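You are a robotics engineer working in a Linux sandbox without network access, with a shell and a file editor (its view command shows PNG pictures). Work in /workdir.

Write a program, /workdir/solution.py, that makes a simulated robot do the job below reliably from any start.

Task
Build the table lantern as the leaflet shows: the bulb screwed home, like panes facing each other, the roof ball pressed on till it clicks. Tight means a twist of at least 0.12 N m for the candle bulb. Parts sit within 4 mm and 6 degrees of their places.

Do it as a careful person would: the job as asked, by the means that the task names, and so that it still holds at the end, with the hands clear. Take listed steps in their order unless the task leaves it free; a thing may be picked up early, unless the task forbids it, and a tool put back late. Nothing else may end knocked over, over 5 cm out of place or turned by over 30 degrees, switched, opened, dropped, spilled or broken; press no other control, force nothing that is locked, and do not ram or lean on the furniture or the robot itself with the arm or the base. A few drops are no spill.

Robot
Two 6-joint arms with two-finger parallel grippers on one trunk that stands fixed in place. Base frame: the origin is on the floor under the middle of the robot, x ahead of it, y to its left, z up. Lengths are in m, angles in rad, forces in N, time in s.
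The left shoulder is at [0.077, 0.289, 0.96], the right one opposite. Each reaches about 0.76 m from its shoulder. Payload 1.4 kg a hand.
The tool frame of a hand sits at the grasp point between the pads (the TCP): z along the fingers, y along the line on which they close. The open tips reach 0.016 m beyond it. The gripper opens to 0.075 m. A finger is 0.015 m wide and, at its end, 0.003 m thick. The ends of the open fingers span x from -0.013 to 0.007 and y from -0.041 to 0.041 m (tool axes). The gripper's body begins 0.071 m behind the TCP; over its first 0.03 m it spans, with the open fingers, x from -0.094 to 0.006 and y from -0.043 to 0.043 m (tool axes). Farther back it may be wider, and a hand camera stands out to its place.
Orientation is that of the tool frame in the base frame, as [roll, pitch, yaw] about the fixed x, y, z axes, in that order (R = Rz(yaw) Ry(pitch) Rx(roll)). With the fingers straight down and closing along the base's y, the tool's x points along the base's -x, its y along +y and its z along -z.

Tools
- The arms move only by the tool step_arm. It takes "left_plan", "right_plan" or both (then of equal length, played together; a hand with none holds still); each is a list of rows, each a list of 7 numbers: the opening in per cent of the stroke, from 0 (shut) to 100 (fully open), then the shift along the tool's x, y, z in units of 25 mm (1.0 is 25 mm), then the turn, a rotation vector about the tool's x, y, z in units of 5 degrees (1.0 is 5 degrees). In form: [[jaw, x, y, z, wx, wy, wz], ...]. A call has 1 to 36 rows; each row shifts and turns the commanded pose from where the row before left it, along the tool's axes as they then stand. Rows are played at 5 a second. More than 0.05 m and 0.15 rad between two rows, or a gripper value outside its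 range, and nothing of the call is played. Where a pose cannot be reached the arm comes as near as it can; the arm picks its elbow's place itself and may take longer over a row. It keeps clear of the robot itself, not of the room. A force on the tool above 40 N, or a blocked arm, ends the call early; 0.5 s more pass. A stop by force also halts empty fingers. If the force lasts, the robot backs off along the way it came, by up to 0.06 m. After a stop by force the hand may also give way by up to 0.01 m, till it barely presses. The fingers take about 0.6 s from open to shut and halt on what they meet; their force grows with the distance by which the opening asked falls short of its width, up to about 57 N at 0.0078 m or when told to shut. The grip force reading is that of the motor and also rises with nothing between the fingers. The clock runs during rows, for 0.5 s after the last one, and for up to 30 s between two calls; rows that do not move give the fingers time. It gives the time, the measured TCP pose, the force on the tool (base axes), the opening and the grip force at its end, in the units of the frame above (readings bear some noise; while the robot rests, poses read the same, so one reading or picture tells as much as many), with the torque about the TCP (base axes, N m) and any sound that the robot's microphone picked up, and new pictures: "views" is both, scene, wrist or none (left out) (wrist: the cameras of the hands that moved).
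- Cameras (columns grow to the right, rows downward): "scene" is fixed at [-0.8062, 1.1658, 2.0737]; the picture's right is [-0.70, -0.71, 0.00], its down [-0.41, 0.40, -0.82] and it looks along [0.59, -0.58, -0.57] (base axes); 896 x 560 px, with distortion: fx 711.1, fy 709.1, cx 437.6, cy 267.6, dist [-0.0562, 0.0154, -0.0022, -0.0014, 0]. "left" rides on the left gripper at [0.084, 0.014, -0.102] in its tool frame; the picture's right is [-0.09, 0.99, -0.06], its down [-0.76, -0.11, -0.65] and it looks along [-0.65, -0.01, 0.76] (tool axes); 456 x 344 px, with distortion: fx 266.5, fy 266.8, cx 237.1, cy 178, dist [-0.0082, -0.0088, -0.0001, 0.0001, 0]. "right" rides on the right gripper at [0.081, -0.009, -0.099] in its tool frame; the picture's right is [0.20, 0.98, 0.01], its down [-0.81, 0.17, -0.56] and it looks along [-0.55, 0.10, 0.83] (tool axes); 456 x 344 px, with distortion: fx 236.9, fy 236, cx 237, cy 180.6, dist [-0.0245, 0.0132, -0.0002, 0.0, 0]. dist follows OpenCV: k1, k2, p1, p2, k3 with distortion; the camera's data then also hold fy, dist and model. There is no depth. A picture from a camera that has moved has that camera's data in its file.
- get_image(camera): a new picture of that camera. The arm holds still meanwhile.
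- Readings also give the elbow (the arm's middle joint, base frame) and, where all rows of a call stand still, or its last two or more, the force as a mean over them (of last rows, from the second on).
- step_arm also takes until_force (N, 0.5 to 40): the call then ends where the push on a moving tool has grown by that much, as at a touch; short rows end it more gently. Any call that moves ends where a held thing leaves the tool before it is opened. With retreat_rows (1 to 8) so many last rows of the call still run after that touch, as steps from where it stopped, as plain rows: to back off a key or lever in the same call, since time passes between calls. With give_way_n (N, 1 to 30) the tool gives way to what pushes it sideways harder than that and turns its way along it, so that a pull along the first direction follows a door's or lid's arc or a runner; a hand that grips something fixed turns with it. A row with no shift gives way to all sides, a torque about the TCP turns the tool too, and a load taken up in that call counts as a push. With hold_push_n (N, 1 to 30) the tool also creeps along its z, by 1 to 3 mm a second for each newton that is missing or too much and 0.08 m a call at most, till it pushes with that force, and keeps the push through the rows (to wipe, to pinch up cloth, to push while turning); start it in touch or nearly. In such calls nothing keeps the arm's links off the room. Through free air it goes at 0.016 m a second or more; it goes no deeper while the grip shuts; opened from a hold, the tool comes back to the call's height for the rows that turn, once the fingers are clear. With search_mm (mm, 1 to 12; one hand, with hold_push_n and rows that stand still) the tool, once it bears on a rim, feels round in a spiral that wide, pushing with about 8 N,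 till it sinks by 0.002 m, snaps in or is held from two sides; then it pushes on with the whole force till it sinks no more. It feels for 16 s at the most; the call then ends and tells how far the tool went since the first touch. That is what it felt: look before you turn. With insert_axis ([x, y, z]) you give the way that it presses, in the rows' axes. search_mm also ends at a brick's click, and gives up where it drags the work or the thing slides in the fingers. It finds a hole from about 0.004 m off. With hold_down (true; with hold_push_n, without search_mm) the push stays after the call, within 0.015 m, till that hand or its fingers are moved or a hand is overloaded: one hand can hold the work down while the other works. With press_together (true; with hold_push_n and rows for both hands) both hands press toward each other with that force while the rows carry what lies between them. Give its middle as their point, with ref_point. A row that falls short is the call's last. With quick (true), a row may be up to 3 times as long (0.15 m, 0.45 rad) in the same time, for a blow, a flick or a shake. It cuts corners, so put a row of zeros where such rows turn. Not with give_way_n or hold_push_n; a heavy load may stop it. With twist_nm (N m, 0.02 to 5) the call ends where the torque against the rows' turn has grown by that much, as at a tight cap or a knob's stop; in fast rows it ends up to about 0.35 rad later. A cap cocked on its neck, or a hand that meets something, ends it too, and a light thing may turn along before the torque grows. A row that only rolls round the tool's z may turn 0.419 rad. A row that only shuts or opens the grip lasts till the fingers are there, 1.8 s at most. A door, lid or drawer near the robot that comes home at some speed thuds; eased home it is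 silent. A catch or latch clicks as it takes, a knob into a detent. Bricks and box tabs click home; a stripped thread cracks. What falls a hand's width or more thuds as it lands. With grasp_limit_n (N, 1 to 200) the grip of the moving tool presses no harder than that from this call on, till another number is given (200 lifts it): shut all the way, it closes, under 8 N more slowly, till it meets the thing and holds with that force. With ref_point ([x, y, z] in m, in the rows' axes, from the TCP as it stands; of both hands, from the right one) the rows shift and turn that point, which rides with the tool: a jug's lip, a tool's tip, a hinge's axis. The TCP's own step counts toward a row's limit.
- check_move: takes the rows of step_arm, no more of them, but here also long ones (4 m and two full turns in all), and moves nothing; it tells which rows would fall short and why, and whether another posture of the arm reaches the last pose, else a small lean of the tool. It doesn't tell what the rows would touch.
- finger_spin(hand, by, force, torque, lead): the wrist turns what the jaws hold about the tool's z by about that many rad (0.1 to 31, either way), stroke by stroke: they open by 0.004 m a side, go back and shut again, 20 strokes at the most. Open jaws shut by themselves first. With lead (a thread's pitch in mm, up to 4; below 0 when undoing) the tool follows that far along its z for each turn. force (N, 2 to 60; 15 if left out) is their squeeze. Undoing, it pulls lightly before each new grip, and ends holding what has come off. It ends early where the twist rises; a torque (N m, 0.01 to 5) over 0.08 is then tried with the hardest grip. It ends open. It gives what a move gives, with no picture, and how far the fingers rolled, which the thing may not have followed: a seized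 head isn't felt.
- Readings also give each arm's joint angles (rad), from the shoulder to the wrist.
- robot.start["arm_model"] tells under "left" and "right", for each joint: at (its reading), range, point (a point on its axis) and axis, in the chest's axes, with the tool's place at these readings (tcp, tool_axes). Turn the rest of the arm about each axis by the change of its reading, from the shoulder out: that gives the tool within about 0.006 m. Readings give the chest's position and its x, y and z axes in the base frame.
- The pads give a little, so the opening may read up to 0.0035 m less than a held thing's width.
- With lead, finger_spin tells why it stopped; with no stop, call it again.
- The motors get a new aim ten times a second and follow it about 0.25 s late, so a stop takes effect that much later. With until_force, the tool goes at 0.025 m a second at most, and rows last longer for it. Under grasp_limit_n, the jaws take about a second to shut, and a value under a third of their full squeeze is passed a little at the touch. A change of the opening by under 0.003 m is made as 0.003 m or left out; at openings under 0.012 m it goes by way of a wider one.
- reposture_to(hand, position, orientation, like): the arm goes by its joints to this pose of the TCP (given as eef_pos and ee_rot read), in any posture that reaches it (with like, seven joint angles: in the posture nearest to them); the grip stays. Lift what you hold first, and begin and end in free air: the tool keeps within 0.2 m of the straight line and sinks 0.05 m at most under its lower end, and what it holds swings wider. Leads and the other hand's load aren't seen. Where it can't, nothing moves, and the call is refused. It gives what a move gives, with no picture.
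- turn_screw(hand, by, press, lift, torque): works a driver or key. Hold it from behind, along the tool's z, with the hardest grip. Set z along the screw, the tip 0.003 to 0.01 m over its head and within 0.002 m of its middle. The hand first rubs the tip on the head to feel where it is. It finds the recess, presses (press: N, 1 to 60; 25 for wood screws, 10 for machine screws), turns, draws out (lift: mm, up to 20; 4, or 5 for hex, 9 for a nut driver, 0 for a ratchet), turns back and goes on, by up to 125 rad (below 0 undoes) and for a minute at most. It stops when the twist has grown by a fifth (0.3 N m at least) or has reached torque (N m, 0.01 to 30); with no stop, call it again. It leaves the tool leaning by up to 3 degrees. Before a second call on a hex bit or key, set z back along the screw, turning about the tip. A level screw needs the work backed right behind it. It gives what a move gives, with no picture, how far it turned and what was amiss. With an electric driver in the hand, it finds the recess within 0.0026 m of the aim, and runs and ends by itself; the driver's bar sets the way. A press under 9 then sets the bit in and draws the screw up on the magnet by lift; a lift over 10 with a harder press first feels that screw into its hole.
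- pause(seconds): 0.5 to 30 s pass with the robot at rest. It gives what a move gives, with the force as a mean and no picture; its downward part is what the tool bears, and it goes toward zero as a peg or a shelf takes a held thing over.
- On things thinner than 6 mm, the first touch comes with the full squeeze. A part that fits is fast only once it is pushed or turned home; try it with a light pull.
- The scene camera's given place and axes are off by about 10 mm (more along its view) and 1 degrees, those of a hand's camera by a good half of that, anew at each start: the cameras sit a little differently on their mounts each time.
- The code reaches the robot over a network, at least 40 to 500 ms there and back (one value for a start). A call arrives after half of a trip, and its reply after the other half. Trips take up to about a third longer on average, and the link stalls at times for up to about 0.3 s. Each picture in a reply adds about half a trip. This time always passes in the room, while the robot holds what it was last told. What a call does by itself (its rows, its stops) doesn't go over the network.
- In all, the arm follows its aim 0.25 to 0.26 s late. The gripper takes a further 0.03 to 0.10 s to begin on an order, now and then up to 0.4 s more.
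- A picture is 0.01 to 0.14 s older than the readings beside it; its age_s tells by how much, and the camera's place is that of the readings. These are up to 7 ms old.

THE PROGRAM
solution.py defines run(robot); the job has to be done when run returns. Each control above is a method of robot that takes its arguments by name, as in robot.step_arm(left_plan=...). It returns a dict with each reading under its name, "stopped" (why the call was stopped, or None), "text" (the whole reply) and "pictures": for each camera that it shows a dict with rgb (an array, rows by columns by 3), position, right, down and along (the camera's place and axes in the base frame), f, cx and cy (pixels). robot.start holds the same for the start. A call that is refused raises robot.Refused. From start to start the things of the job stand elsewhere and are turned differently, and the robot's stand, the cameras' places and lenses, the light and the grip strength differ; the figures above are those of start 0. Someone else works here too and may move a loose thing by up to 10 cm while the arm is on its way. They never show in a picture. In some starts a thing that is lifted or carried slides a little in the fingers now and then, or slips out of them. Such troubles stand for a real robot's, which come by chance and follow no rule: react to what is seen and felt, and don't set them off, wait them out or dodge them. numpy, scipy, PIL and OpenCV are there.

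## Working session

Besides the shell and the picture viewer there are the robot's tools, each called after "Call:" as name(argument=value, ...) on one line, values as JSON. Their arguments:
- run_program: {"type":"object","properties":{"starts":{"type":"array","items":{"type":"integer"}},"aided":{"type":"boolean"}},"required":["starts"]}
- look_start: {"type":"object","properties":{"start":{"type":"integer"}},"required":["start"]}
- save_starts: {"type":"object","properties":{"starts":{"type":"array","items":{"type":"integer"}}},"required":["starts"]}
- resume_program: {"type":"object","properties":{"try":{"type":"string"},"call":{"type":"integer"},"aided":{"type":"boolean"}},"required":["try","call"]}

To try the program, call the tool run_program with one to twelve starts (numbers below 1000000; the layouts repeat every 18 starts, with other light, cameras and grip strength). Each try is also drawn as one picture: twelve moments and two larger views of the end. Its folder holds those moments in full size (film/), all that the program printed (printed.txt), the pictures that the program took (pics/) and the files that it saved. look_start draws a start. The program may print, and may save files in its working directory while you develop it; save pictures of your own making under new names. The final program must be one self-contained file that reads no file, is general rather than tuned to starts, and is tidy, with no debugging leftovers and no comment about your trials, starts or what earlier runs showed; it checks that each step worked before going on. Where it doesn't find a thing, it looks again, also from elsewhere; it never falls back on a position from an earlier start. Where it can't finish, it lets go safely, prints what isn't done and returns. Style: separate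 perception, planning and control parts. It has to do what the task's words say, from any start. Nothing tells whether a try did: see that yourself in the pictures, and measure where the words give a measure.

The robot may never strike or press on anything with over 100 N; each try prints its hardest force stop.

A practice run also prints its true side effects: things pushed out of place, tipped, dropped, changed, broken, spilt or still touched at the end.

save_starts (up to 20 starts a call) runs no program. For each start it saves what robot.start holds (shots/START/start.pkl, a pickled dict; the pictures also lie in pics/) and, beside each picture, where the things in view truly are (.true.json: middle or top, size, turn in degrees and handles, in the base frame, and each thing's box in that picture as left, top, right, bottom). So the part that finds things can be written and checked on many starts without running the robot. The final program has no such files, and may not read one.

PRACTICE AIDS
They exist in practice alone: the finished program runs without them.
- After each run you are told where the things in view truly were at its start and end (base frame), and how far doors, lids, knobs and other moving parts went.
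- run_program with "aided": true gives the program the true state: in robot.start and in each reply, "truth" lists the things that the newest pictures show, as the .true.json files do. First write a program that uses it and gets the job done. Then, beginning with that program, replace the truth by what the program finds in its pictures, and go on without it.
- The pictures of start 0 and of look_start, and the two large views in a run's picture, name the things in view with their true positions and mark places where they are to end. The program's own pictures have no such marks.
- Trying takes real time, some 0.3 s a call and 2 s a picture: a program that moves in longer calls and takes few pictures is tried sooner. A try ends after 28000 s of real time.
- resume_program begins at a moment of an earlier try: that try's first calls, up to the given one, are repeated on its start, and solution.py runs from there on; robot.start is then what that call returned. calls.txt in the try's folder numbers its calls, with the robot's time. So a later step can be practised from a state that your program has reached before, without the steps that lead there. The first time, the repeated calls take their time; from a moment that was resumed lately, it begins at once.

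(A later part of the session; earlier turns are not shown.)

```bash
cd /workdir; cat src/45_handling.py src/50_job.py
```

```text
class Lookout:
    """Carries the hand cameras to where they see what is needed."""

    # For the left hand, mirrored for the right: x, y, z, heading and tilt in degrees.
    OVERVIEWS = [(0.28, 0.12, 1.03, -40, 10), (0.30, 0.02, 0.98, 10, 0), (0.28, 0.2, 1.03, -20, 10),
                 (0.22, 0.36, 0.99, -20, 10), (0.40, 0.3, 1.0, -70, 0), (0.40, 0.34, 1.03, -100, -35)]
    FURTHER_VIEWS = [(0.3, 0.14, 0.99, -25, 0), (0.4, 0.07, 0.98, -50, 10), (0.47, 0.12, 0.98, -10, 22),
                     (0.44, 0.22, 0.97, -85, 0), (0.42, 0.3, 0.99, 0, 8)]

    def __init__(self, drive):
        self.drive, self.world = drive, drive.world

    def look(self, side, *focus):
        """Takes a picture into the estimate; tells which of the things in focus aren't there."""
        self.picture = self.drive.picture(side)
        matches = observe(self.world, self.picture, focus)
        return [body for body in focus if missing(body, matches[body])]

    def sweep(self, views):
        """Pictures of the bench from above, by both hands in turn."""
        series = []
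        for side, sign in zip(SIDES, (1, -1)):
            arm = self.world.arms[side]
            self.drive.park(other_side(side))
            self.shut_if_empty(side)
            for number, (x, y, z, heading, tilt) in enumerate(views):
                view = shift(x, sign * y, z) @ attitude(sign * heading * DEG, tilt * DEG)
                view = eased(arm, view, view, 12 * DEG)
                if Space(self.world, side).clearance(self.drive.posture(side, view)[None]) > 0.01:
                    self.drive.travel(side, view)
                    self.look(side)
                    self.world.try_fit(self.picture, arm.fingers)
                    series.append((number, side, self.picture))
            self.drive.park(side)
        return [picture for _, _, picture in sorted(series)]

    def shut_if_empty(self, side):
        if not self.world.held_by(side):
            self.drive.jaws[side] = 4 * MM

    def aim(self, side, points, elevation, near, unlike=(), sinking=0.0):
        """Brings a camera to bear on some points; tells whether that was possible."""
        self.shut_if_empty(side)
        view = plan_view(self.world, side, points, elevation, unlike, near, sinking)
        if view is not None:
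            self.drive.travel(side, view)
        return view is not None

    def eye(self, side):
        return self.world.pose(self.world.arms[side].camera)[:3, 3]

    def close_ups(self, body, radius, near):
        """Pictures from several sides of the table around where a thing was last seen."""
        x, y, _ = self.world.pose(body)[:3, 3]
        ring = (shift(x, y, self.world.table_height(x, y) + 0.01) @ ALL_ROUND[::3] @ shift(radius))[:, :3, 3]
        pictures, eyes = [], []
        for side in np.array(SIDES)[np.argsort(arm_distances(self.world, self.world.pose(body)))]:
            if len(pictures) < 3 and not self.world.held_by(side):
                self.drive.park(other_side(side))
                for elevation in (55, 55, 85)[len(pictures):]:
                    if self.aim(side, ring, elevation * DEG, near, eyes):
                        self.look(side)
                        pictures.append(self.picture)
                        eyes.append(self.eye(side))
        return pictures

    def find(self, body, roughly_known=False):
        """Looks for a thing: close by at first, then all over the bench."""
        body.lost, pictures = True, []
        if roughly_known and locate(Search(self.world, self.close_ups(body, 0.015, 0.17)), body):
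            return
        for views in (None, self.OVERVIEWS, self.FURTHER_VIEWS):
            pictures += self.sweep(views) if views else self.close_ups(body, 0.08, 0.28)
            if pictures and locate(Search(self.world, pictures), body):
                return self.world.note_ground(body)
        raise Setback("the %s was not found" % body.kind)

    def survey(self):
        """Finds the kit on the bench."""
        search = Search(self.world, [])
        for views in (self.OVERVIEWS, self.FURTHER_VIEWS):
            search.pictures += self.sweep(views)
            if find_large_things(search):
                refine_kit(search)
                if locate(search, self.world.one("ball")):
                    self.world.note_ground(self.world.one("ball"))
                return
        raise Setback("not all of the kit was found")


class Handling:
    """Takes parts up, carries them and sets them in their seats."""

    PRESS = 30              # N
    TWIST = 0.2             # N m, safely above what counts as tight
    WEIGHTS = {"plinth": 6.5, "frame": 1.0, "roof": 1.0}        # N at the nominal size

    def __init__(self, lookout):
        self.lookout, self.drive, self.world = lookout, lookout.drive, lookout.world

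    def reach_around(self, body, side, grasp):
        """Brings the open fingers around a part, making sure on the way that it is still there."""
        world, drive, arm = self.world, self.drive, self.world.arms[side]

        def aim():
            return pose_to_grasp(world, body) @ grasp.pose

        drive.park(other_side(side))
        drive.jaws[side] = grasp.width + JAW_GAP
        planned = aim()
        drive.travel(side, standoff(arm, planned, grasp.depth))
        gone = self.lookout.look(side, body)
        if gone or body not in world.placed() or norm((aim() - planned)[:3, 3]) > 0.012:
            body.lost = bool(gone)
            raise Setback("the %s is no longer where it was" % body.kind)
        drive.settle(side, standoff(arm, aim(), grasp.depth), 3.5 * MM)
        drive.glide(side, aim())
        self.lookout.look(side, body)
        drive.settle(side, shift(z=-2 * MM * (body.kind == "ball")) @ aim(), 1.3 * MM)

    def back_off(self, side, width, depth):
        self.drive.set_jaws(side, width + 0.012)
        self.drive.glide(side, standoff(self.world.arms[side], self.drive.tool(side), depth))

    def grip(self, body, side, grasp):
        self.reach_around(body, side, grasp)
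        width = self.drive.set_jaws(side, 0, 15 if body.kind == "bulb" else 200)
        if not max(grasp.width - 5 * MM, 0.6 * MM) < width < grasp.width + 2.5 * MM:
            self.back_off(side, max(width, grasp.width), grasp.depth)
            body.lost = True
            raise Setback("the jaws shut to %.1f mm on the %s" % (width / MM, body.kind))

    def pick(self, body, side, grasp):
        world, drive, arm = self.world, self.drive, self.world.arms[side]
        self.grip(body, side, grasp)
        offset = to_vector(invert(drive.tool(side)) @ pose_to_grasp(world, body) @ grasp.pose)
        body.origin, body.grasp = Seat(body.parent, body.local, body.depth, 0), grasp._replace(width=arm.width)
        world.put(body, arm.hand, from_vector(offset * (1, 0, 1, 0, 1, 0)) @ invert(grasp.pose), sliding(body))
        drive.bear(side, sum(self.WEIGHTS.get(part.kind, 0.2) for part in world.family(body)) * (world.scale / MM) ** 3)
        lift = shift(z=body.depth * world.scale + LIFT)
        drive.hoist(side, eased(arm, lift @ drive.tool(side), lift @ world.pose(body), SLOT_PLAY))
        self.unsettle(body.origin.parent)
        self.check_hold(body)

    def unsettle(self, body):
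        """After a touch, the thing that a body stands in may have shifted on the table."""
        for thing in body.chain():
            if thing.parent is self.world.table:
                self.world.loosen(thing, spread(1.5, 0, 0, 1))

    def feel_hold(self, body):
        """Makes sure by the jaws' opening that a part is still between them."""
        side = self.world.holder(body)
        if self.world.arms[side].width < 0.45 * body.grasp.width:
            self.drive.bear(side, 0)
            self.world.hand_over(body, self.world.table)
            if norm((self.world.pose(body) - self.world.pose_on(*body.origin[:2]))[:2, 3]) < 0.02:
                self.world.put(body, *body.origin[:2], np.zeros(6))
            body.lost = True
            raise Setback("the %s slipped out of the fingers" % body.kind)

    def check_hold(self, body):
        """Sees how a part now lies in the fingers."""
        self.feel_hold(body)
        self.world.loosen(body, sliding(body) / 2)
        self.lookout.look(self.world.holder(body), body)

    def place(self, body, seat, whim):
        """Carries a held part to a seat and lowers it all the way in."""
        world, drive, side = self.world, self.drive, self.world.holder(body)
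        mouth = seat.depth * world.scale

        def part_at(height):
            return shift(z=height) @ world.pose_on(seat.parent, seat.local)

        def move_to(height, speed=0.04, **options):
            drive.glide(side, part_at(height) @ invert(body.local), speed, **options)
            self.feel_hold(body)
            return (world.pose(body) - part_at(0))[2, 3]

        drive.park(other_side(side))
        drive.travel(side, part_at(mouth + HOVER) @ invert(body.local))
        self.check_hold(body)
        if seat.depth:
            watching = self.watch(other_side(side), body, part_at(mouth), mouth, whim)
        else:
            drive.settle(side, part_at(HOVER) @ invert(body.local), 5 * MM)
        if any(thing.lost for thing in (seat.parent.chain() if seat.depth else world.bodies)):
            raise Setback("something has been moved where the %s is to go" % body.kind)
        if body.kind == "post" and turn_to_grooves(world, body):
            raise Setback("the post's grooves face another way")
        try:
            if seat.depth:
                self.thread(body, lambda height: part_at(mouth + height), SIDES if watching else [side])
            if mouth > 0.05 and max(move_to(mouth - 0.02) - mouth + 0.02, move_to(0.01) - 0.01) > 7 * MM:
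                raise Setback("the %s jams on its way in" % body.kind)
            if move_to(-4 * MM, 0.025) > 2.5 * MM and move_to(-8 * MM) > 3 * MM:
                raise Setback("the %s does not go all the way down" % body.kind)
        except Setback:
            if world.holder(body):
                move_to(mouth + LIFT)
            raise
        finally:
            self.unsettle(seat.parent)

    def watch(self, side, body, mouth, sinking, whim):
        """Has the free hand's camera look at where a part is to go in."""
        points, elevation = {"pane": ([(42, 0, 3), (-42, 0, 3), (0, 0, 20)], 25),
                             "frame": (np.c_[CORNERS * 64, [8] * 4], 10),
                             "roof": (np.c_[CORNERS * 64, [8] * 4], 10),
                             "ball": ([(0, 0, 2), (0, 0, 10)], 15)}.get(body.kind, ([(0, 0, 3), (0, 0, 10)], 30))
        points = apply(mouth, np.array(points) * self.world.scale)
        if not self.lookout.aim(side, points, (elevation + 6 * whim) * DEG, 0.19 + 0.01 * whim,
                                [self.lookout.eye(other_side(side))], sinking + HOVER):
            return False
        self.lookout.look(side, body)
        return True

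    def thread(self, body, part_at, eyes):
        """Gets a part into the mouth of its seat.

        Friction lets the arm repeat a stroke well only if every joint moves in it, so the stroke has
        a slight spin. It is first rehearsed in the air, seen by the cameras and corrected.
        """
        world, drive, side = self.world, self.drive, self.world.holder(body)
        arm, run_up, sink = world.arms[side], HOVER - 6 * MM, 6 * MM
        play = {"bulb": 1.8, "ball": 1.0}.get(body.kind, 0.5) * MM

        def way(spin, heights, offset):
            poses = [offset @ part_at(height) @ from_vector(np.r_[0, 0, 0, spin * height / run_up])
                     for height in heights]
            return np.array([arm.reading_for(joints) for joints in drive.posture(side, poses @ invert(body.local))])

        def liveliness(spin):
            start, end = way(spin, [run_up, 0], shift(z=sink))
            in_range = arm.kinematics.room(start) > 0.01
            return np.nan_to_num(min((abs(end - start) / drive.LAG).min(), 4.5)) - 10 * norm(spin) + 9 * in_range

        def stroke(bottom, offset):
            aims = way(spin, np.arange(run_up, bottom - MM, -2 * MM), offset) + lead
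            drive.send(side, np.r_[np.linspace(drive.aims[side], aims[0], 5)[1:], aims, aims[-1:]])
            self.feel_hold(body)

        spin = max(np.array(grid(*[np.linspace(-0.04, 0.04, 5)] * 3)).T, key=liveliness)
        start, end = way(spin, [run_up, 0], shift())
        lead = np.sign(end - start) * drive.LAG + drive.bias(side, arm.joints)
        for attempt in range(9):
            aside = play * np.sqrt(max(attempt - 2, 0)) * turn("z", 2.4 * attempt)[:2, 0]
            stroke(0, shift(*aside, sink))
            for eye in eyes:
                self.lookout.look(eye, body)
            lead += (way(spin, [0], shift(*aside, sink))[0] - arm.joints) * max(0.8 / (attempt + 1), 0.35)
            stroke(-sink, shift(*aside, 0))
            if (world.pose(body) - part_at(0))[2, 3] < -0.55 * sink:
                return
            world.loosen(body, sliding(body) / 3)
            self.unsettle(world.one("plinth"))
        raise Setback("the %s does not go in" % body.kind)

    def release(self, body, seat):
        """Lets go of a part in its seat; tells whether the cameras then see it sit there."""
        world, drive, side = self.world, self.drive, self.world.holder(body)
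        drive.bear(side, 0)
        world.hand_over(body, seat.parent)
        body.depth = seat.depth
        if seat.parent is world.table:
            world.put(body, world.table, shift(*(body.local - seat.local)[:2, 3]) @ seat.local, ON_TABLE / 2)
        else:
            world.loosen(body, spread(1, 1, 1, 1))
        self.back_off(side, body.grasp.width, body.grasp.depth)
        return self.sits(body, seat, [side, other_side(side)] if seat.depth else [side])

    def sits(self, body, seat, eyes):
        body.lost = all([self.lookout.look(eye, body) for eye in eyes])
        error = invert(self.world.pose_on(seat.parent, seat.local)) @ self.world.pose(body)
        loose = 12 if not seat.depth else 3 if body.kind in ROUND_KINDS else 1
        return not body.lost and norm(error[:3, 3]) < (2 + loose) * MM and lean_of(error) < 3 * loose * DEG

    def press_home(self, body):
        """Takes hold of a seated part from above and presses it down."""
        plan = plan_press(self.world, body)
        self.grip(body, plan.side, plan.grasp)
        self.drive.push(plan.side, self.PRESS)
        self.back_off(plan.side, plan.grasp.width, plan.grasp.depth)
        self.unsettle(body)
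        self.world.loosen(body, spread(1, 2, 1, 1))
        self.lookout.look(plan.side, body)

    def screw_home(self, bulb):
        """Turns the bulb, stroke by stroke, till it twice withstands the twist."""
        world, drive = self.world, self.drive
        side, headings = plan_strokes(world, bulb)
        grasp = Grasp(None, 2 * BULB_RADIUS * world.scale, 0.04, 0)

        def grip_at(heading):
            return shift(*world.pose_on(bulb.parent, shift(z=BULB_TIGHT + BULB_WAIST + 1))[:3, 3]) @ attitude(heading, 0)

        self.reach_around(bulb, side, grasp._replace(pose=invert(pose_to_grasp(world, bulb)) @ grip_at(headings[0])))
        stops = 0
        for _ in range(int(30 / np.ptp(headings))):
            drive.settle(side, grip_at(headings[0]), 2.5 * MM)
            drive.set_jaws(side, 0, 10)
            yaw = yaw_of(world.pose(bulb.parent))
            turned = drive.glide(side, grip_at(headings[1]), twist_nm=self.TWIST)
            drive.set_jaws(side, grasp.width + 0.014)
            drive.glide(side, grip_at(headings[0]))
            self.unsettle(bulb)
            dragged = self.lookout.look(side, bulb.parent) or abs(wrap(yaw_of(world.pose(bulb.parent)) - yaw)) > 5 * DEG
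            stops = stops + 1 if dragged or not turned else 0
            if stops == 2 or dragged:
                break
        self.back_off(side, grasp.width, grasp.depth)
        world.put(bulb, bulb.parent, shift(z=BULB_TIGHT + 1), spread(0.5, 3, 1, 0))
        self.lookout.look(side, bulb)
        if not stops:
            raise Setback("the bulb turns without getting tight")


# ==================================================================================================
# The job
# ==================================================================================================

class Job:
    """The leaflet's steps. Each begins from the present state, so it can be taken up again."""

    ATTEMPTS = 7

    def __init__(self, robot):
        self.robot, self.world = robot, World(robot.start)
        self.drive = Drive(robot, self.world)
        self.lookout = Lookout(self.drive)
        self.handling = Handling(self.lookout)
        self.attempt = 0
        lay_out_kit(self.world)

    def steps(self):
        yield "finding the kit", self.lookout.survey
        yield "setting the plinth within reach", self.set_plinth
        yield "screwing the bulb home", self.fit_bulb
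        for number in range(1, 5):
            yield "post %d" % number, self.fit_post
        for colour, number in itertools.product(("amber", "green"), (1, 2)):
            yield "%s pane %d" % (colour, number), functools.partial(self.fit_next, "pane", colour)
        yield "the top frame", functools.partial(self.fit_next, "frame")
        yield "the roof", functools.partial(self.fit_next, "roof")
        yield "pressing the roof ball on", self.fit_ball

    def run(self):
        steps = list(self.steps())
        while steps and self.persist(*steps[0]):
            steps.pop(0)
        self.persist("clearing the hands", self.clear_hands)
        print("Not done: " + ", ".join(name for name, _ in steps) if steps else "The lantern is built.")

    def persist(self, name, step):
        for self.attempt in range(self.ATTEMPTS):
            try:
                step()
                return True
            except (Setback, self.robot.Refused) as setback:
                print("%s: %s" % (name, setback))
        return False

    def take_stock(self):
        """Makes sure of what the hands hold, and finds what has gone missing."""
        for body in filter(None, map(self.world.held_by, SIDES)):
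            self.handling.feel_hold(body)
        for body in sorted(self.world.bodies, key=lambda body: len(body.chain())):
            if body.lost:
                self.lookout.find(body)
            if body.kind == "post" and not body.seated:
                turn_to_grooves(self.world, body)

    def bring(self, body, goals, press=False):
        """Moves a part to one of the goal seats, putting it down on the way where it needs a new grasp."""
        for _ in range(8):
            if body.kind == "ball" and body.parent is self.world.table:
                self.lookout.find(body, roughly_known=True)
            plan = plan_transfer(self.world, body, goals, self.attempt / 2)
            if not self.world.holder(body):
                self.handling.pick(body, plan.side, plan.grasp)
                continue
            arrived = any(plan.seat is goal for goal in goals)
            self.handling.place(body, plan.seat, self.attempt)
            pressed = press and arrived and lean_of(self.drive.tool(plan.side)) > np.pi - STEEP
            if pressed:
                self.drive.push(plan.side, self.handling.PRESS)
            if self.handling.release(body, plan.seat) and arrived:
                body.fast = pressed
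                return plan.seat
            if arrived or body.lost:
                break
        raise Setback("the %s does not sit where it should" % body.kind)

    def set_plinth(self):
        """Sets the plinth where both arms can work on the whole lantern, clearing that place first."""
        world, plinth, frame = self.world, self.world.one("plinth"), self.world.one("frame")
        self.take_stock()
        if not plinth.seated:
            site, in_the_way = plan_site(world)
            for body in set(filter(None, map(world.held_by, SIDES))) - {plinth} or in_the_way:
                on_plinth = [Seat(plinth, pose, 0, 0) for pose in QUARTER_TURNS @ shift(z=PLINTH_TOP)]
                self.bring(body, spare_places(world, body, site) or on_plinth * (body is frame))
            self.bring(plinth, table_seats(world, plinth, [site], [0]))
            plinth.seated = True
        if frame.parent is plinth:
            self.bring(frame, spare_places(world, frame))
        ball = world.one("ball")
        if not stays_in_reach(world, ball, [ball.local])[0]:
            seats = spare_places(world, ball)
            seats = list(itertools.compress(seats, stays_in_reach(world, ball, [seat.local for seat in seats])))
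            if np.isfinite(cheapest(plan_transfers(world, ball, seats)).cost):
                self.bring(ball, seats)

    def fit_next(self, kind, colour=None):
        """Sets the next part of a kind in its seat."""
        self.take_stock()
        bodies = [body for body in self.world.all(kind) if body.colour == colour and not body.seated]
        bodies = [body for body in bodies if "rack" not in body.parent.kind] or bodies
        body, favourite = next_part(self.world, bodies) if len(bodies) > 1 else (bodies[0], None)
        goals = [seat._replace(cost=float(favourite is not None and not np.allclose(seat.local, favourite.local)))
                 for seat in final_seats(self.world, body)]
        seat = self.bring(body, goals, press=kind == "post")
        if kind not in ROUND_KINDS:
            self.world.put(body, seat.parent, seat.local, spread(0.6, 0.3, 0.3, 0.7))
        body.seated = True

    def fit_bulb(self):
        bulb = self.world.one("bulb")
        self.take_stock()
        if not bulb.seated:
            self.fit_next("bulb")
        self.handling.screw_home(bulb)

    def fit_post(self):
        self.take_stock()
        if all(post.seated == post.fast for post in self.world.all("post")):
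            self.fit_next("post")
        for post in self.world.all("post"):
            if post.seated and not post.fast:
                self.handling.press_home(post)
                post.fast = True

    def fit_ball(self):
        ball, clicks = self.world.one("ball"), self.drive.clicks
        self.take_stock()
        if not ball.seated:
            self.fit_next("ball")
        self.handling.press_home(ball)
        if self.drive.clicks == clicks:
            raise Setback("the ball did not click")

    def clear_hands(self):
        """Puts down whatever is still held and parks both arms."""
        for body in filter(None, map(self.world.held_by, SIDES)):
            self.handling.feel_hold(body)
            self.bring(body, rests_for(self.world, body) + [body.origin])
        for side in SIDES:
            self.drive.park(side)


def run(robot):
    Job(robot).run()
```

```bash
cd /workdir; cat src/30_planning.py
```

```text
# ==================================================================================================
# Planning
# ==================================================================================================

STROKE = 0.075
JAW_GAP = 0.018         # how much wider than a part the jaws open
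LIFT = 0.012            # how far a part is lifted clear of its seat
HOVER = 0.018           # how far above its seat's mouth a part is lined up
SLOT_PLAY = 4 * DEG     # how far a part may lean while it is drawn out
STEEP = 25 * DEG        # the greatest tilt at which the hand presses a part home
REGRASP_COST = 3.0
SHELF_FRONT = 0.16      # the front edge of the shelf on which the arms stand
MARGINS = np.array([1.5, 4, 8, 14, 24]) * MM
HAND_POINTS = np.r_[SHAPES["hand"].surface(13), SHAPES["camera mount"].surface(11)] * MM
FINGER_POINTS = SHAPES["finger+"].surface(6) * MM
LINK_POINTS = {2: Shape().block((0, 270), (-35, 35), (20, 95)).surface(45) * MM,
               3: Shape().block((-35, 115), (-42, 42), (-40, 100)).surface(35) * MM}


def hand_points(*widths):
    fingers = [(FINGER_POINTS + (0, width / 2, 0)) * (1, sign, 1)
               for width in widths for sign in (1, -1)]
    return np.concatenate([HAND_POINTS] + fingers)


def arm_points(arm, joints, tool_points):
    frames = arm.kinematics.frames(joints)
    return np.concatenate([apply(frames[-1], tool_points)]
                          + [apply(frames[i], points) for i, points in LINK_POINTS.items()], -2)


class Relief:
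    """A height map of the bench. Beyond the surveyed ground it rises, as anything may stand there."""

    CELL, ORIGIN, SHAPE = 2 * MM, np.array([-0.2, -0.9]), (600, 900)

    def __init__(self, world, ignore=()):
        self.x, self.y = np.indices(self.SHAPE) * self.CELL + self.ORIGIN[:, None, None]
        self.table = world.table_height(self.x, self.y)
        self.heights = self.table + 0.17
        if len(world.ground):
            self.ground = self.cover(world.ground)
            near = self.cover(np.r_[world.ground, [(-0.2, -0.6), (-0.2, 0.6), (0.2, -0.5), (0.2, 0.5)]])
            self.heights = (self.table + np.clip(1.3 * (self.distance_from(self.ground) - 0.04), 0, 0.1)
                            + np.clip(1.3 * (self.distance_from(near) - 0.1), 0, 0.17))
        for body in world.bodies:
            if world.table in body.chain() and not set(body.chain()) & set(ignore):
                self.draw(body.shape, world.pose(body), world.unit_of(body))
        self.levels = None

    def cells(self, points):
        cells = np.round((points[..., :2] - self.ORIGIN) / self.CELL).astype(np.int32)
        return np.clip(cells, 0, np.array(self.SHAPE, np.int32) - 1)

    def cover(self, points):
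        hull = cv2.convexHull(self.cells(points)[:, ::-1].copy())
        return cv2.fillConvexPoly(np.zeros(self.SHAPE, np.uint8), hull, 1)

    def distance_from(self, area):
        return cv2.distanceTransform(np.uint8(area == 0), cv2.DIST_L2, 3) * self.CELL

    def footing(self, points):
        """For each set of points, the gap to the nearest thing and the overhang over the known ground."""
        cells = self.cells(points) @ (self.SHAPE[1], 1)
        gaps = self.distance_from((self.heights > self.table + 3 * MM) | (self.x < SHELF_FRONT + 0.02))
        overhangs = self.distance_from(self.ground) - self.distance_from(1 - self.ground)
        return gaps.ravel()[cells].min(-1), overhangs.ravel()[cells].max(-1)

    def draw(self, shape, pose, size):
        for corners, planes in zip(shape.corners, shape.solids):
            points = apply(pose, corners * size)
            under = np.nonzero(self.cover(points))
            normals = planes[:, :3] @ pose[:3, :3].T
            offsets = planes[:, 3] * size - normals @ pose[:3, 3]
            roofs = normals[:, 2] > 0.3
            tops = -(np.c_[self.x[under], self.y[under]] @ normals[roofs, :2].T + offsets[roofs])
            tops = np.minimum((tops / normals[roofs, 2]).min(1), points[:, 2].max())
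            self.heights[under] = np.maximum(self.heights[under], tops)
        self.levels = None
        return self

    def clearance(self, points):
        """For each set of points, the largest of the margins that all of them keep."""
        if self.levels is None:
            self.levels = []
            for margin in MARGINS:
                grown = cv2.dilate(self.heights.astype(np.float32), disc(int(margin / self.CELL + 0.3)))
                self.levels.append(grown.ravel() + margin)
        cells = self.cells(points) @ (self.SHAPE[1], 1)
        return np.max([margin * (points[..., 2] > level[cells]).all(-1)
                       for margin, level in zip(MARGINS, self.levels)], 0)


class Space:
    """Where one arm may go, with the other arm standing where it is or sinking from there."""

    def __init__(self, world, side, ignore=(), alone=False, sinking=0.0):
        self.arm = world.arms[side]
        self.relief = Relief(world, ignore)
        self.points = self.tool_points(world, self.arm)
        held = world.held_by(side)
        self.tray = held.local if held and len(world.family(held)) > 1 else None     # has to stay level
        other = world.arms[other_side(side)]
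        points = arm_points(other, other.true_joints(), self.tool_points(world, other))
        swept = points - np.arange(0, sinking + 0.02, 0.03)[:, None, None] * UP
        self.other = None if alone else cKDTree(swept.reshape(-1, 3))

    @staticmethod
    def tool_points(world, arm):
        to_tool = invert(world.pose(arm.hand))
        load = [apply(to_tool @ world.pose(body), body.shape.surface(8) * world.scale)
                for body in world.family(arm.hand) if body.in_kit]
        return np.concatenate([hand_points(arm.width)] + load)

    def gaps(self, joints, tool_points=None):
        """For each posture the gaps to the bench, the other arm, the robot's body and the joint limits."""
        joints = np.nan_to_num(joints, nan=9)
        tool_points = self.points if tool_points is None else tool_points
        points = arm_points(self.arm, joints, tool_points)
        x, y, z = points[:, :len(tool_points):4].T
        shelf = np.max([x - SHELF_FRONT, abs(y) - 0.41, abs(z - 0.83) - 0.04], 0)
        trunk = np.maximum(x - 0.1, abs(y) - 0.12)
        base = np.hypot(x - self.arm.kinematics.base[0], y - self.arm.kinematics.base[1]) - 0.075
        robot = np.min([shelf, trunk, base], axis=(0, 1))
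        other = self.other.query(points[:, ::9], distance_upper_bound=0.08)[0].min(1) - 0.04 if self.other else robot
        room = self.arm.room(joints)
        if self.tray is not None:
            room = np.minimum(room, 11 * DEG - lean_of(self.arm.kinematics.forward(joints) @ self.tray))
        gaps = np.c_[self.relief.clearance(points), other, robot, room]
        return np.minimum(gaps, 0.03)

    def clearance(self, joints, tool_points=None):
        return self.gaps(joints, tool_points).min(1)

    def route(self, start, goal):
        """Joint waypoints of a free way; near its two ends it may be as tight as they are."""
        ends = np.array([start, goal])
        tightness = self.gaps(ends)
        if tightness[1].min() <= 0:
            raise Setback("the %s arm cannot get to its goal" % self.arm.side)

        def free(a, b):
            way = np.linspace(a, b, int(joint_distance(a, b) / 0.012) + 3)[1:-1]
            away = joint_distance(way[:, None], ends)[..., None] - 0.025
            needed = np.min(np.minimum(tightness, tightness / 2) + 0.2 * away, 1)
            return (self.gaps(way) >= np.minimum(needed, margin)).all()

        for margin, effort in ((0.02, 200), (0.012, 300), (0.007, 1500)):
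            way = (next((arch for arch in self.arches(ends) if all(map(free, arch, arch[1:]))), None)
                   or self.explore(start, goal, free, effort))
            if way:
                break
        else:
            raise Setback("there is no free way for the %s arm" % self.arm.side)
        waypoints = [start]
        while len(way) > 1:
            way = way[next((i for i in range(len(way) - 1, 1, -1) if free(way[0], way[i])), 1):]
            waypoints.append(way[0])
        return waypoints

    def arches(self, ends):
        """The direct way, then ever higher ones that rise straight up from one end and drop to the other."""
        yield list(ends)
        tools = self.arm.kinematics.forward(ends)
        heights = tools[:, 2, 3]
        for level in np.arange(heights.min() + 0.025, heights.max() + 0.22, 0.025):
            raised = shift(z=np.maximum(level - heights, 0)) @ tools
            over = self.arm.kinematics.inverse(eased(self.arm, raised, raised, 36 * DEG))
            if (self.arm.room(over) > 0).all() and abs(over - ends).max() < 1.5:
                yield [ends[0], *over, ends[1]]

    @staticmethod
    def explore(start, goal, free, effort):
        """Grows a random tree from either end, more widely as it goes on, till they meet."""
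        random = np.random.default_rng(0)
        trees = [[[start]], [[goal]]]
        for count in range(effort):
            tree, other = trees[count % 2], trees[1 - count % 2]
            width = min(0.12 + count / 300, 0.9)
            aim = (start + (goal - start) * random.random()
                   + width * (random.normal(size=6) - (0, 1, 0.3, 0, 0, 0)))
            branch = min(tree, key=lambda way: joint_distance(way[-1], aim))
            stride = min(1, random.uniform(0.03, 0.25) / joint_distance(branch[-1], aim))
            step = branch[-1] + (aim - branch[-1]) * stride
            if free(branch[-1], step):
                tree.append(branch + [step])
                rest = min(other, key=lambda way: joint_distance(way[-1], step))
                if free(step, rest[-1]):
                    return (tree[-1] + rest[::-1])[::-1 if count % 2 else 1]
        return None


def joint_distance(a, b):
    """Roughly how far the hand travels between two postures, in m."""
    return norm((a - b) * (0.5, 0.5, 0.4, 0.3, 0.25, 0.15), axis=-1)


Grasp = namedtuple("Grasp", "pose width depth cost")
Seat = namedtuple("Seat", "parent local depth cost")
Transfer = namedtuple("Transfer", "cost side grasp seat")


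def grasp_table(kind, scale):
    """Tool poses in the part's axes (kit mm), with the width, the depth of the grasp and a cost."""
    squares, all_round = np.arange(4) * QUARTER, np.arange(24) * 15 * DEG
    if kind == "plinth":
        heading, tilt = grid(all_round, np.arange(0, 50, 10) * DEG)
        return shift(z=HOLDER_TOP - 7) @ attitude(heading, tilt), 30, 10, 0.5 * tilt
    if kind == "bulb":
        heading, tilt = grid(all_round, np.arange(-20, 80, 10) * DEG)
        return shift(z=BULB_WAIST) @ attitude(heading, tilt), 2 * BULB_RADIUS, 39, abs(tilt)
    if kind == "post":
        z, heading, tilt = grid([124, 108], squares, np.arange(-60, 80, 7.5) * DEG)
        cost = 2 * (tilt - 0.1) ** 2 + abs(z - 112) / 60 + 0.7 * (abs(tilt) > STEEP)
        return shift(z=z) @ attitude(heading, tilt), 2 * POST_HALF, POST_LENGTH - z, cost
    if kind == "pane":
        x, depth, heading, tilt = grid([-20, -10, 0, 10, 20], [14, 26, 38], [0, np.pi],
                                       np.arange(-45, 65, 7.5) * DEG)
        cost = 1.5 * (tilt - 0.2) ** 2 + (x / 25) ** 2 + abs(depth - 26) / 60
        return shift(x, 0, PANE_HEIGHT - depth) @ attitude(heading, tilt), 3, depth / np.cos(tilt), cost
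    if kind == "frame":
        bar, along, flip, tilt = grid(squares, [-15, 0, 15], [-QUARTER, QUARTER], np.arange(-30, 50, 5) * DEG)
        z = (3 + 16 * np.cos(tilt) + 7 * abs(np.sin(tilt))) * MM / scale
        spot = turn("z", bar) @ shift((FRAME_HALF + FRAME_INNER) / 2, along, z)
        return spot @ attitude(flip, tilt), 28, 14, 2 * (tilt - 0.2) ** 2 + abs(along) / 50
    if kind == "roof":
        heading, tilt = grid(squares, np.arange(-30, 65, 5) * DEG)
        return shift(z=VENT_TOP + 2) @ attitude(heading, tilt), 2 * VENT_HALF, 14, 2 * (tilt - 0.2) ** 2
    endwise, ahead, heading, tilt = grid([0, 1], [6, 13], [0, np.pi], np.arange(-180, 180, 5) * DEG)
    middle = shift(z=BALL_MIDDLE - 4 * endwise) @ turn("x", endwise * QUARTER)
    poses = middle @ attitude(heading, tilt) @ shift(1.5, 0, -ahead * MM / scale)
    return poses, 2 * BALL_RADIUS + 8 * endwise, 8, endwise + ahead / 15


@functools.lru_cache(maxsize=None)
def grasps_on(kind, scale):
    """All grasps that leave a part clear of the gripper's body, as arrays and in m."""
    poses, *columns = grasp_table(kind, scale)
    poses[:, :3, 3] *= scale
    x, y, z = apply(invert(poses), SHAPES[kind].surface(12) * scale).T
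    free = ~((z < -0.06) & (abs(x) < 0.115) & (abs(y) < 0.047)).any(0)
    width, depth, cost = (np.broadcast_to(column, free.shape)[free] for column in columns)
    return Grasp(poses[free], width * scale, depth * scale, cost)


def pose_to_grasp(world, body):
    """A part's pose; one that only leans in its slot is taken as upright."""
    pose = world.pose(body)
    return shift(*pose[:3, 3]) @ turn("z", yaw_of(pose)) if lean_of(pose) < 4.5 * DEG else pose


def eased(arm, tools, pivots, most):
    """Tool poses, leaned outward about the pivots as far as the wrist's range asks, up to most."""
    x, y, z = pivots[..., :3, 3].T
    hinge = shift(x, y, z) @ turn("z", np.arctan2(y - arm.kinematics.base[1], x - arm.kinematics.base[0]))
    notch = hinge @ turn("y", -most / 4) @ invert(hinge)
    for _ in range(4 if most else 0):
        tight = arm.room(arm.kinematics.inverse(tools)) < 0.08
        tools = np.where(tight[..., None, None], notch @ tools, tools)
    return tools


def standoff(arm, tools, depth):
    """Where the open hand is just clear of the part that it grasps at these tool poses."""
    back = tools @ shift(z=-depth - 0.024)
    return eased(arm, back, back, 10 * DEG)


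def access_cost(space, places, rises, grasps, wanted=True, play=0.0, least_room=0.05):
    """For each pose of a part and each grasp: how awkward or tight it is; infinite if impossible."""
    arm, points = space.arm, hand_points(grasps.width.max() + JAW_GAP)
    cost = np.full((len(places), len(grasps.pose)), np.inf)
    pairs = np.argwhere(np.broadcast_to(wanted, cost.shape))
    pairs = pairs[arm.room(arm.kinematics.inverse(places[pairs[:, 0]] @ grasps.pose[pairs[:, 1]])) > least_room]
    for first in range(0, len(pairs), 400):
        place, grasp = pairs[first:first + 400].T
        tools = places[place] @ grasps.pose[grasp]
        lift = shift(z=rises[place])
        joints = arm.kinematics.inverse(np.array([tools, standoff(arm, tools, grasps.depth[grasp]),
                                                  eased(arm, lift @ tools, lift @ places[place], play)]))
        room = np.where(np.ptp(joints, axis=0).max(-1) < 1.3, arm.room(joints).min(0), -1)
        able = room > least_room
        clearance = space.clearance(joints[0, able], points)
        clearance[clearance > 0] *= space.clearance(joints[1, able][clearance > 0], points) > 3 * MM
        cost[place[able], grasp[able]] = np.where(
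            clearance > 0, 0.1 / np.clip(room[able], 0.05, 0.4) + 3 * MM / np.maximum(clearance, MM), np.inf)
    return cost


def ways_to_take(world, space, body, grasps):
    """Each grasp in the part's present axes, and the cost of taking the part up with it."""
    spins = ALL_ROUND if body.kind == "ball" else ALL_ROUND[:1]
    places = pose_to_grasp(world, body) @ spins
    rises = np.full(len(places), body.depth * world.scale + LIFT)
    cost = access_cost(space, places, rises, grasps, play=SLOT_PLAY)
    return grasps._replace(pose=spins[cost.argmin(0)] @ grasps.pose, cost=grasps.cost + cost.min(0))


def plan_transfers(world, body, goals, rests=(), whim=0.0):
    """For each goal and rest, the best way to move a part there, with the cost of going on to a goal."""
    seats, holder = list(goals) + list(rests), world.holder(body)
    leeway = 3 * MM * bool(holder)
    places = shift(z=leeway) @ np.reshape([world.pose_on(seat.parent, seat.local) for seat in seats], (-1, 4, 4))
    rises = np.array([seat.depth for seat in seats]) * world.scale + HOVER - leeway
    grasps = grasps_on(body.kind, round(world.scale, 6))
    spaces = {side: Space(world, side, [body], alone=True) for side in SIDES}
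    to_go = np.array([seat.cost for seat in seats], float)
    if rests:
        access = np.hstack([access_cost(space, places, rises, grasps, least_room=0.07) + grasps.cost / 2
                            for space in spaces.values()])
        charges, to_go[len(goals):] = to_go[len(goals):] + REGRASP_COST, np.inf
        for _ in range(2):
            to_go[len(goals):] = charges + (access[len(goals):] + (access + to_go[:, None]).min(0)).min(1)
    options = []
    for side in [holder] if holder else SIDES:
        if holder:
            ways = Grasp(invert(body.local)[None], *np.array([[world.arms[side].width - 6 * MM], [0], [0]]))
        else:
            ways = ways_to_take(world, spaces[side], body, grasps)
        cost = ways.cost + to_go[:, None] + whim * np.sin(ways.pose[:, :3, 0] @ (3, 5, 7) * whim) ** 2
        cost += access_cost(spaces[side], places, rises, ways, np.isfinite(cost), least_room=0.015 if holder else 0.05)
        options.append([Transfer(row.min(), side, Grasp(*(column[row.argmin()] for column in ways)), seat)
                        for row, seat in zip(cost, seats)])
    return [cheapest(choices) for choices in zip(*options)]


def cheapest(options):
    return min(options, key=lambda option: option.cost, default=Transfer(np.inf, None, None, None))


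def plan_transfer(world, body, goals, whim=0.0):
    """The next move that brings a part to one of the goals, by way of a rest if need be."""
    plan = cheapest(plan_transfers(world, body, goals, whim=whim))
    if plan.cost > 2 * REGRASP_COST:
        plan = cheapest(plan_transfers(world, body, goals, rests_for(world, body), whim))
    if np.isinf(plan.cost):
        raise Setback("neither arm can bring the %s to its place" % body.kind)
    return plan


def plan_press(world, body):
    """The arm and the grasp for pressing a seated part straight down."""
    options = []
    for side in SIDES:
        space = Space(world, side, [body], alone=True)
        ways = ways_to_take(world, space, body, grasps_on(body.kind, round(world.scale, 6)))
        cost = ways.cost + 10 * (np.pi - lean_of(ways.pose)) ** 2
        options.append(Transfer(cost.min(), side, Grasp(*(column[cost.argmin()] for column in ways)), None))
    if np.isinf(cheapest(options).cost):
        raise Setback("neither arm can press the %s" % body.kind)
    return cheapest(options)


def plan_strokes(world, bulb):
    """The arm for screwing the bulb in, and the headings at which each stroke begins and ends."""
    best, middle = (np.inf, None, None), world.pose_on(bulb, shift(z=BULB_WAIST))[:3, 3]
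    for side, arm in world.arms.items():
        out = middle - arm.kinematics.base
        headings = np.arctan2(out[1], out[0]) + np.arange(110, -111, -10) * DEG
        joints = arm.kinematics.inverse(shift(*middle) @ attitude(headings, 0))
        clearance = Space(world, side, [bulb], alone=True).clearance(joints, hand_points(0.05))
        for first, last in itertools.combinations(range(len(headings)), 2):
            span, gap = headings[first] - headings[last], clearance[first:last + 1].min()
            cost = 2 / span + 3 * MM / max(gap, 1e-9) + norm(out[:2]) + 0.01 * abs(first + last - len(headings))
            if span < 2.5 and gap > 0 and cost < best[0]:
                best = cost, side, headings[[first, last]]
    if not best[1]:
        raise Setback("neither arm can turn the bulb")
    return best[1:]


def free_seats(world, body, parent, poses, depth):
    """Those of the poses on a parent in which no other part of the kind sits."""
    taken = [other.local for other in world.all(body.kind, parent) if other is not body]
    return [Seat(parent, pose, depth, 0.0) for pose in poses
            if all(norm((pose - other)[:2, 3]) > 15 for other in taken)]


def final_seats(world, body):
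    """Where a part may go in the lantern; a pane only ever faces one of its own colour."""
    parent, poses, depth = ASSEMBLY[body.kind]
    parent = world.one(parent)
    for other in world.all("pane", parent) if body.kind == "pane" else ():
        if other is not body:
            opposite = norm((poses + other.local)[:, :2, 3], axis=1) < 15
            poses = poses[opposite == (other.colour == body.colour)]
    return free_seats(world, body, parent, poses, depth)


def next_part(world, bodies):
    """Shares the free seats out among like parts; gives the easiest part and its seat."""
    seats = final_seats(world, bodies[0])
    costs = np.array([[plan.cost for plan in plan_transfers(world, body, seats)] for body in bodies])
    rows, columns = linear_sum_assignment(np.minimum(costs, 3 * REGRASP_COST))
    best = np.argmin(costs[rows, columns])
    if np.isfinite(costs[rows[best], columns[best]]):
        return bodies[rows[best]], seats[columns[best]]
    return min(bodies, key=lambda body: arm_distances(world, world.pose(body)).min()), None


def arm_distances(world, poses):
    return np.array([norm(poses[..., :2, 3] - arm.kinematics.base[:2], axis=-1) for arm in world.arms.values()])


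def table_poses(world, body, relief, spacing=0.012):
    """Poses in which a thing lies on the known table and clear of all else, with the gap it keeps."""
    low, high = world.ground.min(0), world.ground.max(0)
    x, y, yaw = grid(np.arange(low[0], high[0], spacing), np.arange(low[1], high[1], spacing),
                     np.arange(0, 0.99, 1 / 12) * period_of(body.kind))
    poses = shift(x, y) @ turn("z", yaw) @ world.metric(LYING_BALL if body.kind == "ball" else np.eye(4))
    footprint = thinned(body.shape.surface(12) * (1, 1, 0), 12) * world.scale
    gaps, overhangs = relief.footing(apply(poses, footprint))
    fits = (gaps > 0.012) & (overhangs < (0.012 if body.kind != "ball" else -0.04))
    return poses[fits], gaps[fits]


def table_seats(world, body, poses, costs):
    """Seats on the table, in each of the ways round that look alike."""
    alike = turn("z", np.arange(0, 6.28, period_of(body.kind)))
    return [Seat(world.table, pose @ spin, 0, cost) for pose, cost in zip(poses, costs) for spin in alike]


def spare_places(world, body, site=None):
    """A choice of roomy places on the table for a thing, clear of the site where one is given."""
    relief = Relief(world, [body])
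    if site is not None:
        relief.draw(SHAPES["plinth"], world.pose_on(world.table, site), 1.15 * world.scale)
    poses, gaps = table_poses(world, body, relief)
    costs = 0.02 / np.minimum(gaps, 0.1) + 3 * abs(arm_distances(world, poses).min(0) - 0.38)
    rows = np.c_[poses[:, :2, 3] / 0.12, yaw_of(poses) / (30 * DEG), np.arange(len(poses))]
    chosen = thinned(rows[np.argsort(costs)], 1)[:72 if body.kind == "ball" else 6, 3].astype(int)
    return table_seats(world, body, poses[chosen], costs[chosen])


def stays_in_reach(world, ball, poses):
    """At which of these poses on the table a hand can still take the ball once the lantern stands."""
    costs = []
    for side in SIDES:
        space = Space(world, side, [body for body in world.bodies if body.kind in ASSEMBLY], alone=True)
        space.relief.draw(SHAPES["lantern"], world.pose(world.one("plinth")), world.scale)
        costs.append(access_cost(space, world.pose_on(world.table, np.reshape(poses, (-1, 4, 4))),
                                 np.full(len(poses), LIFT), grasps_on(ball.kind, round(world.scale, 6))))
    return np.min(costs, axis=(0, 2)) < 2.6


def rests_for(world, body):
    """Where a part can be put down to be taken anew."""
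    if body.kind == "post":
        holes = {"plinth": ASSEMBLY["post"][1], "post rack": POST_SLOTS}
        return [seat for kind, poses in holes.items() for spin in QUARTER_TURNS
                for seat in free_seats(world, body, world.one(kind), poses @ spin, PLINTH_TOP - POST_SEAT)]
    if body.kind == "pane":
        return [seat for flip in QUARTER_TURNS[::2]
                for seat in free_seats(world, body, world.one("pane rack"), PANE_SLOTS @ flip, SLOT_DEPTH)]
    if body.kind == "bulb":
        return free_seats(world, body, world.one("post rack"), BULB_SLOT @ ALL_ROUND, RACK_TOP - BULB_SLOT[2, 3])
    return spare_places(world, body)


def plan_site(world, fixed=()):
    """Where to build, so that both arms reach the lantern's top, and the things that lie there."""
    plinth = world.one("plinth")
    movable = {world.one(kind): cost for kind, cost in (("frame", 0.7), ("ball", 1.5), ("roof", 2.5))
               if world.one(kind) not in fixed and world.one(kind).parent is world.table}
    poses, gaps = table_poses(world, plinth, Relief(world, [plinth, *movable]))
    if not len(poses):
        raise Setback("there is no room for the plinth")
    reaches = arm_distances(world, poses)
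    glazier = arm_distances(world, world.pose(world.one("pane rack"))).argmin()
    x, y, _ = (poses[:, :3, 3] - world.arms[SIDES[glazier]].kinematics.base).T
    costs = (((reaches.min(0) - 0.37) / 0.06) ** 2 + (np.maximum(reaches.max(0) - 0.4, 0) / 0.12) ** 2
             + 2 * np.cos(2 * (yaw_of(poses) - np.arctan2(y, x))) ** 2 + 0.02 / gaps)
    in_the_way = {}
    for body, cost in movable.items():
        footprint = thinned(apply(world.pose(body), body.shape.surface(12) * world.scale) * (1, 1, 0), 0.012)
        nearest = abs(apply(invert(poses), footprint)[..., :2]).max(2).min(1) - PLINTH_HALF * world.scale
        in_the_way[body] = nearest < (0.06 if body.kind == "ball" else 0.012)
        costs += np.where(in_the_way[body], cost, 0.005 / np.maximum(nearest, 0.012))
        spare = table_poses(world, body, Relief(world, [body, plinth] if body.kind == "frame" else [body]))[0]
        corners = apply(spare[::len(spare) // 150 + 1], np.concatenate(body.shape.corners)[::2] * world.scale)
        for i in np.flatnonzero(in_the_way[body]):
            spots = to_local(poses[i], corners)[..., :2]
            if not (np.maximum(spots.min(1), -spots.max(1)) > PLINTH_HALF * world.scale + 0.024).any():
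                costs[i] += 20
    best = costs.argmin()
    return poses[best], [body for body in movable if in_the_way[body][best]]


def plan_view(world, side, points, elevation=35 * DEG, unlike=(), near=0.2, sinking=0.0):
    """A free tool pose whose camera shows the points, from another side than the given eyes do."""
    arm, space, target = world.arms[side], Space(world, side, sinking=sinking), points.mean(0)
    heading, tilt, distance, across = grid(np.arange(24) * 15 * DEG, np.arange(-10, 70, 10) * DEG,
                                           near * np.geomspace(0.9, 1.9, 8), [-0.35, 0, 0.35])
    ray = unit(np.c_[np.full(len(across), -0.36), across, np.ones(len(across))])
    tools = shift(*target) @ attitude(heading, tilt) @ shift(
        *(-arm.camera.local[:3, 3] - ray * distance[:, None]).T)
    joints = arm.kinematics.inverse(tools)
    eyes = (tools @ arm.camera.local)[:, :3, 3]
    sight = unit(eyes - target)
    cost = (1.5 * distance / near + 1.5 * abs(np.arcsin(sight[:, 2]) - elevation) + 0.5 * abs(across)
            + 0.7 * joint_distance(joints, arm.true_joints()))
    for eye in unlike:
        cost += 1.2 * (unit(sight[:, :2]) @ unit((eye - target)[:2])) ** 2
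    usable = np.flatnonzero(arm.room(joints) > 0.1)
    usable = usable[np.argsort(cost[usable])]
    best, best_cost = None, np.inf
    for chunk in np.array_split(usable, len(usable) // 100 + 1):
        for i in chunk[space.clearance(joints[chunk]) >= 0.014]:
            if cost[i] > best_cost:
                return best
            seen = world.unhidden(eyes[i], points, world.family(arm.hand)).mean()
            if seen > 0.1 and cost[i] + 4 * (1 - seen) < best_cost:
                best, best_cost = tools[i], cost[i] + 4 * (1 - seen)
    return best
```

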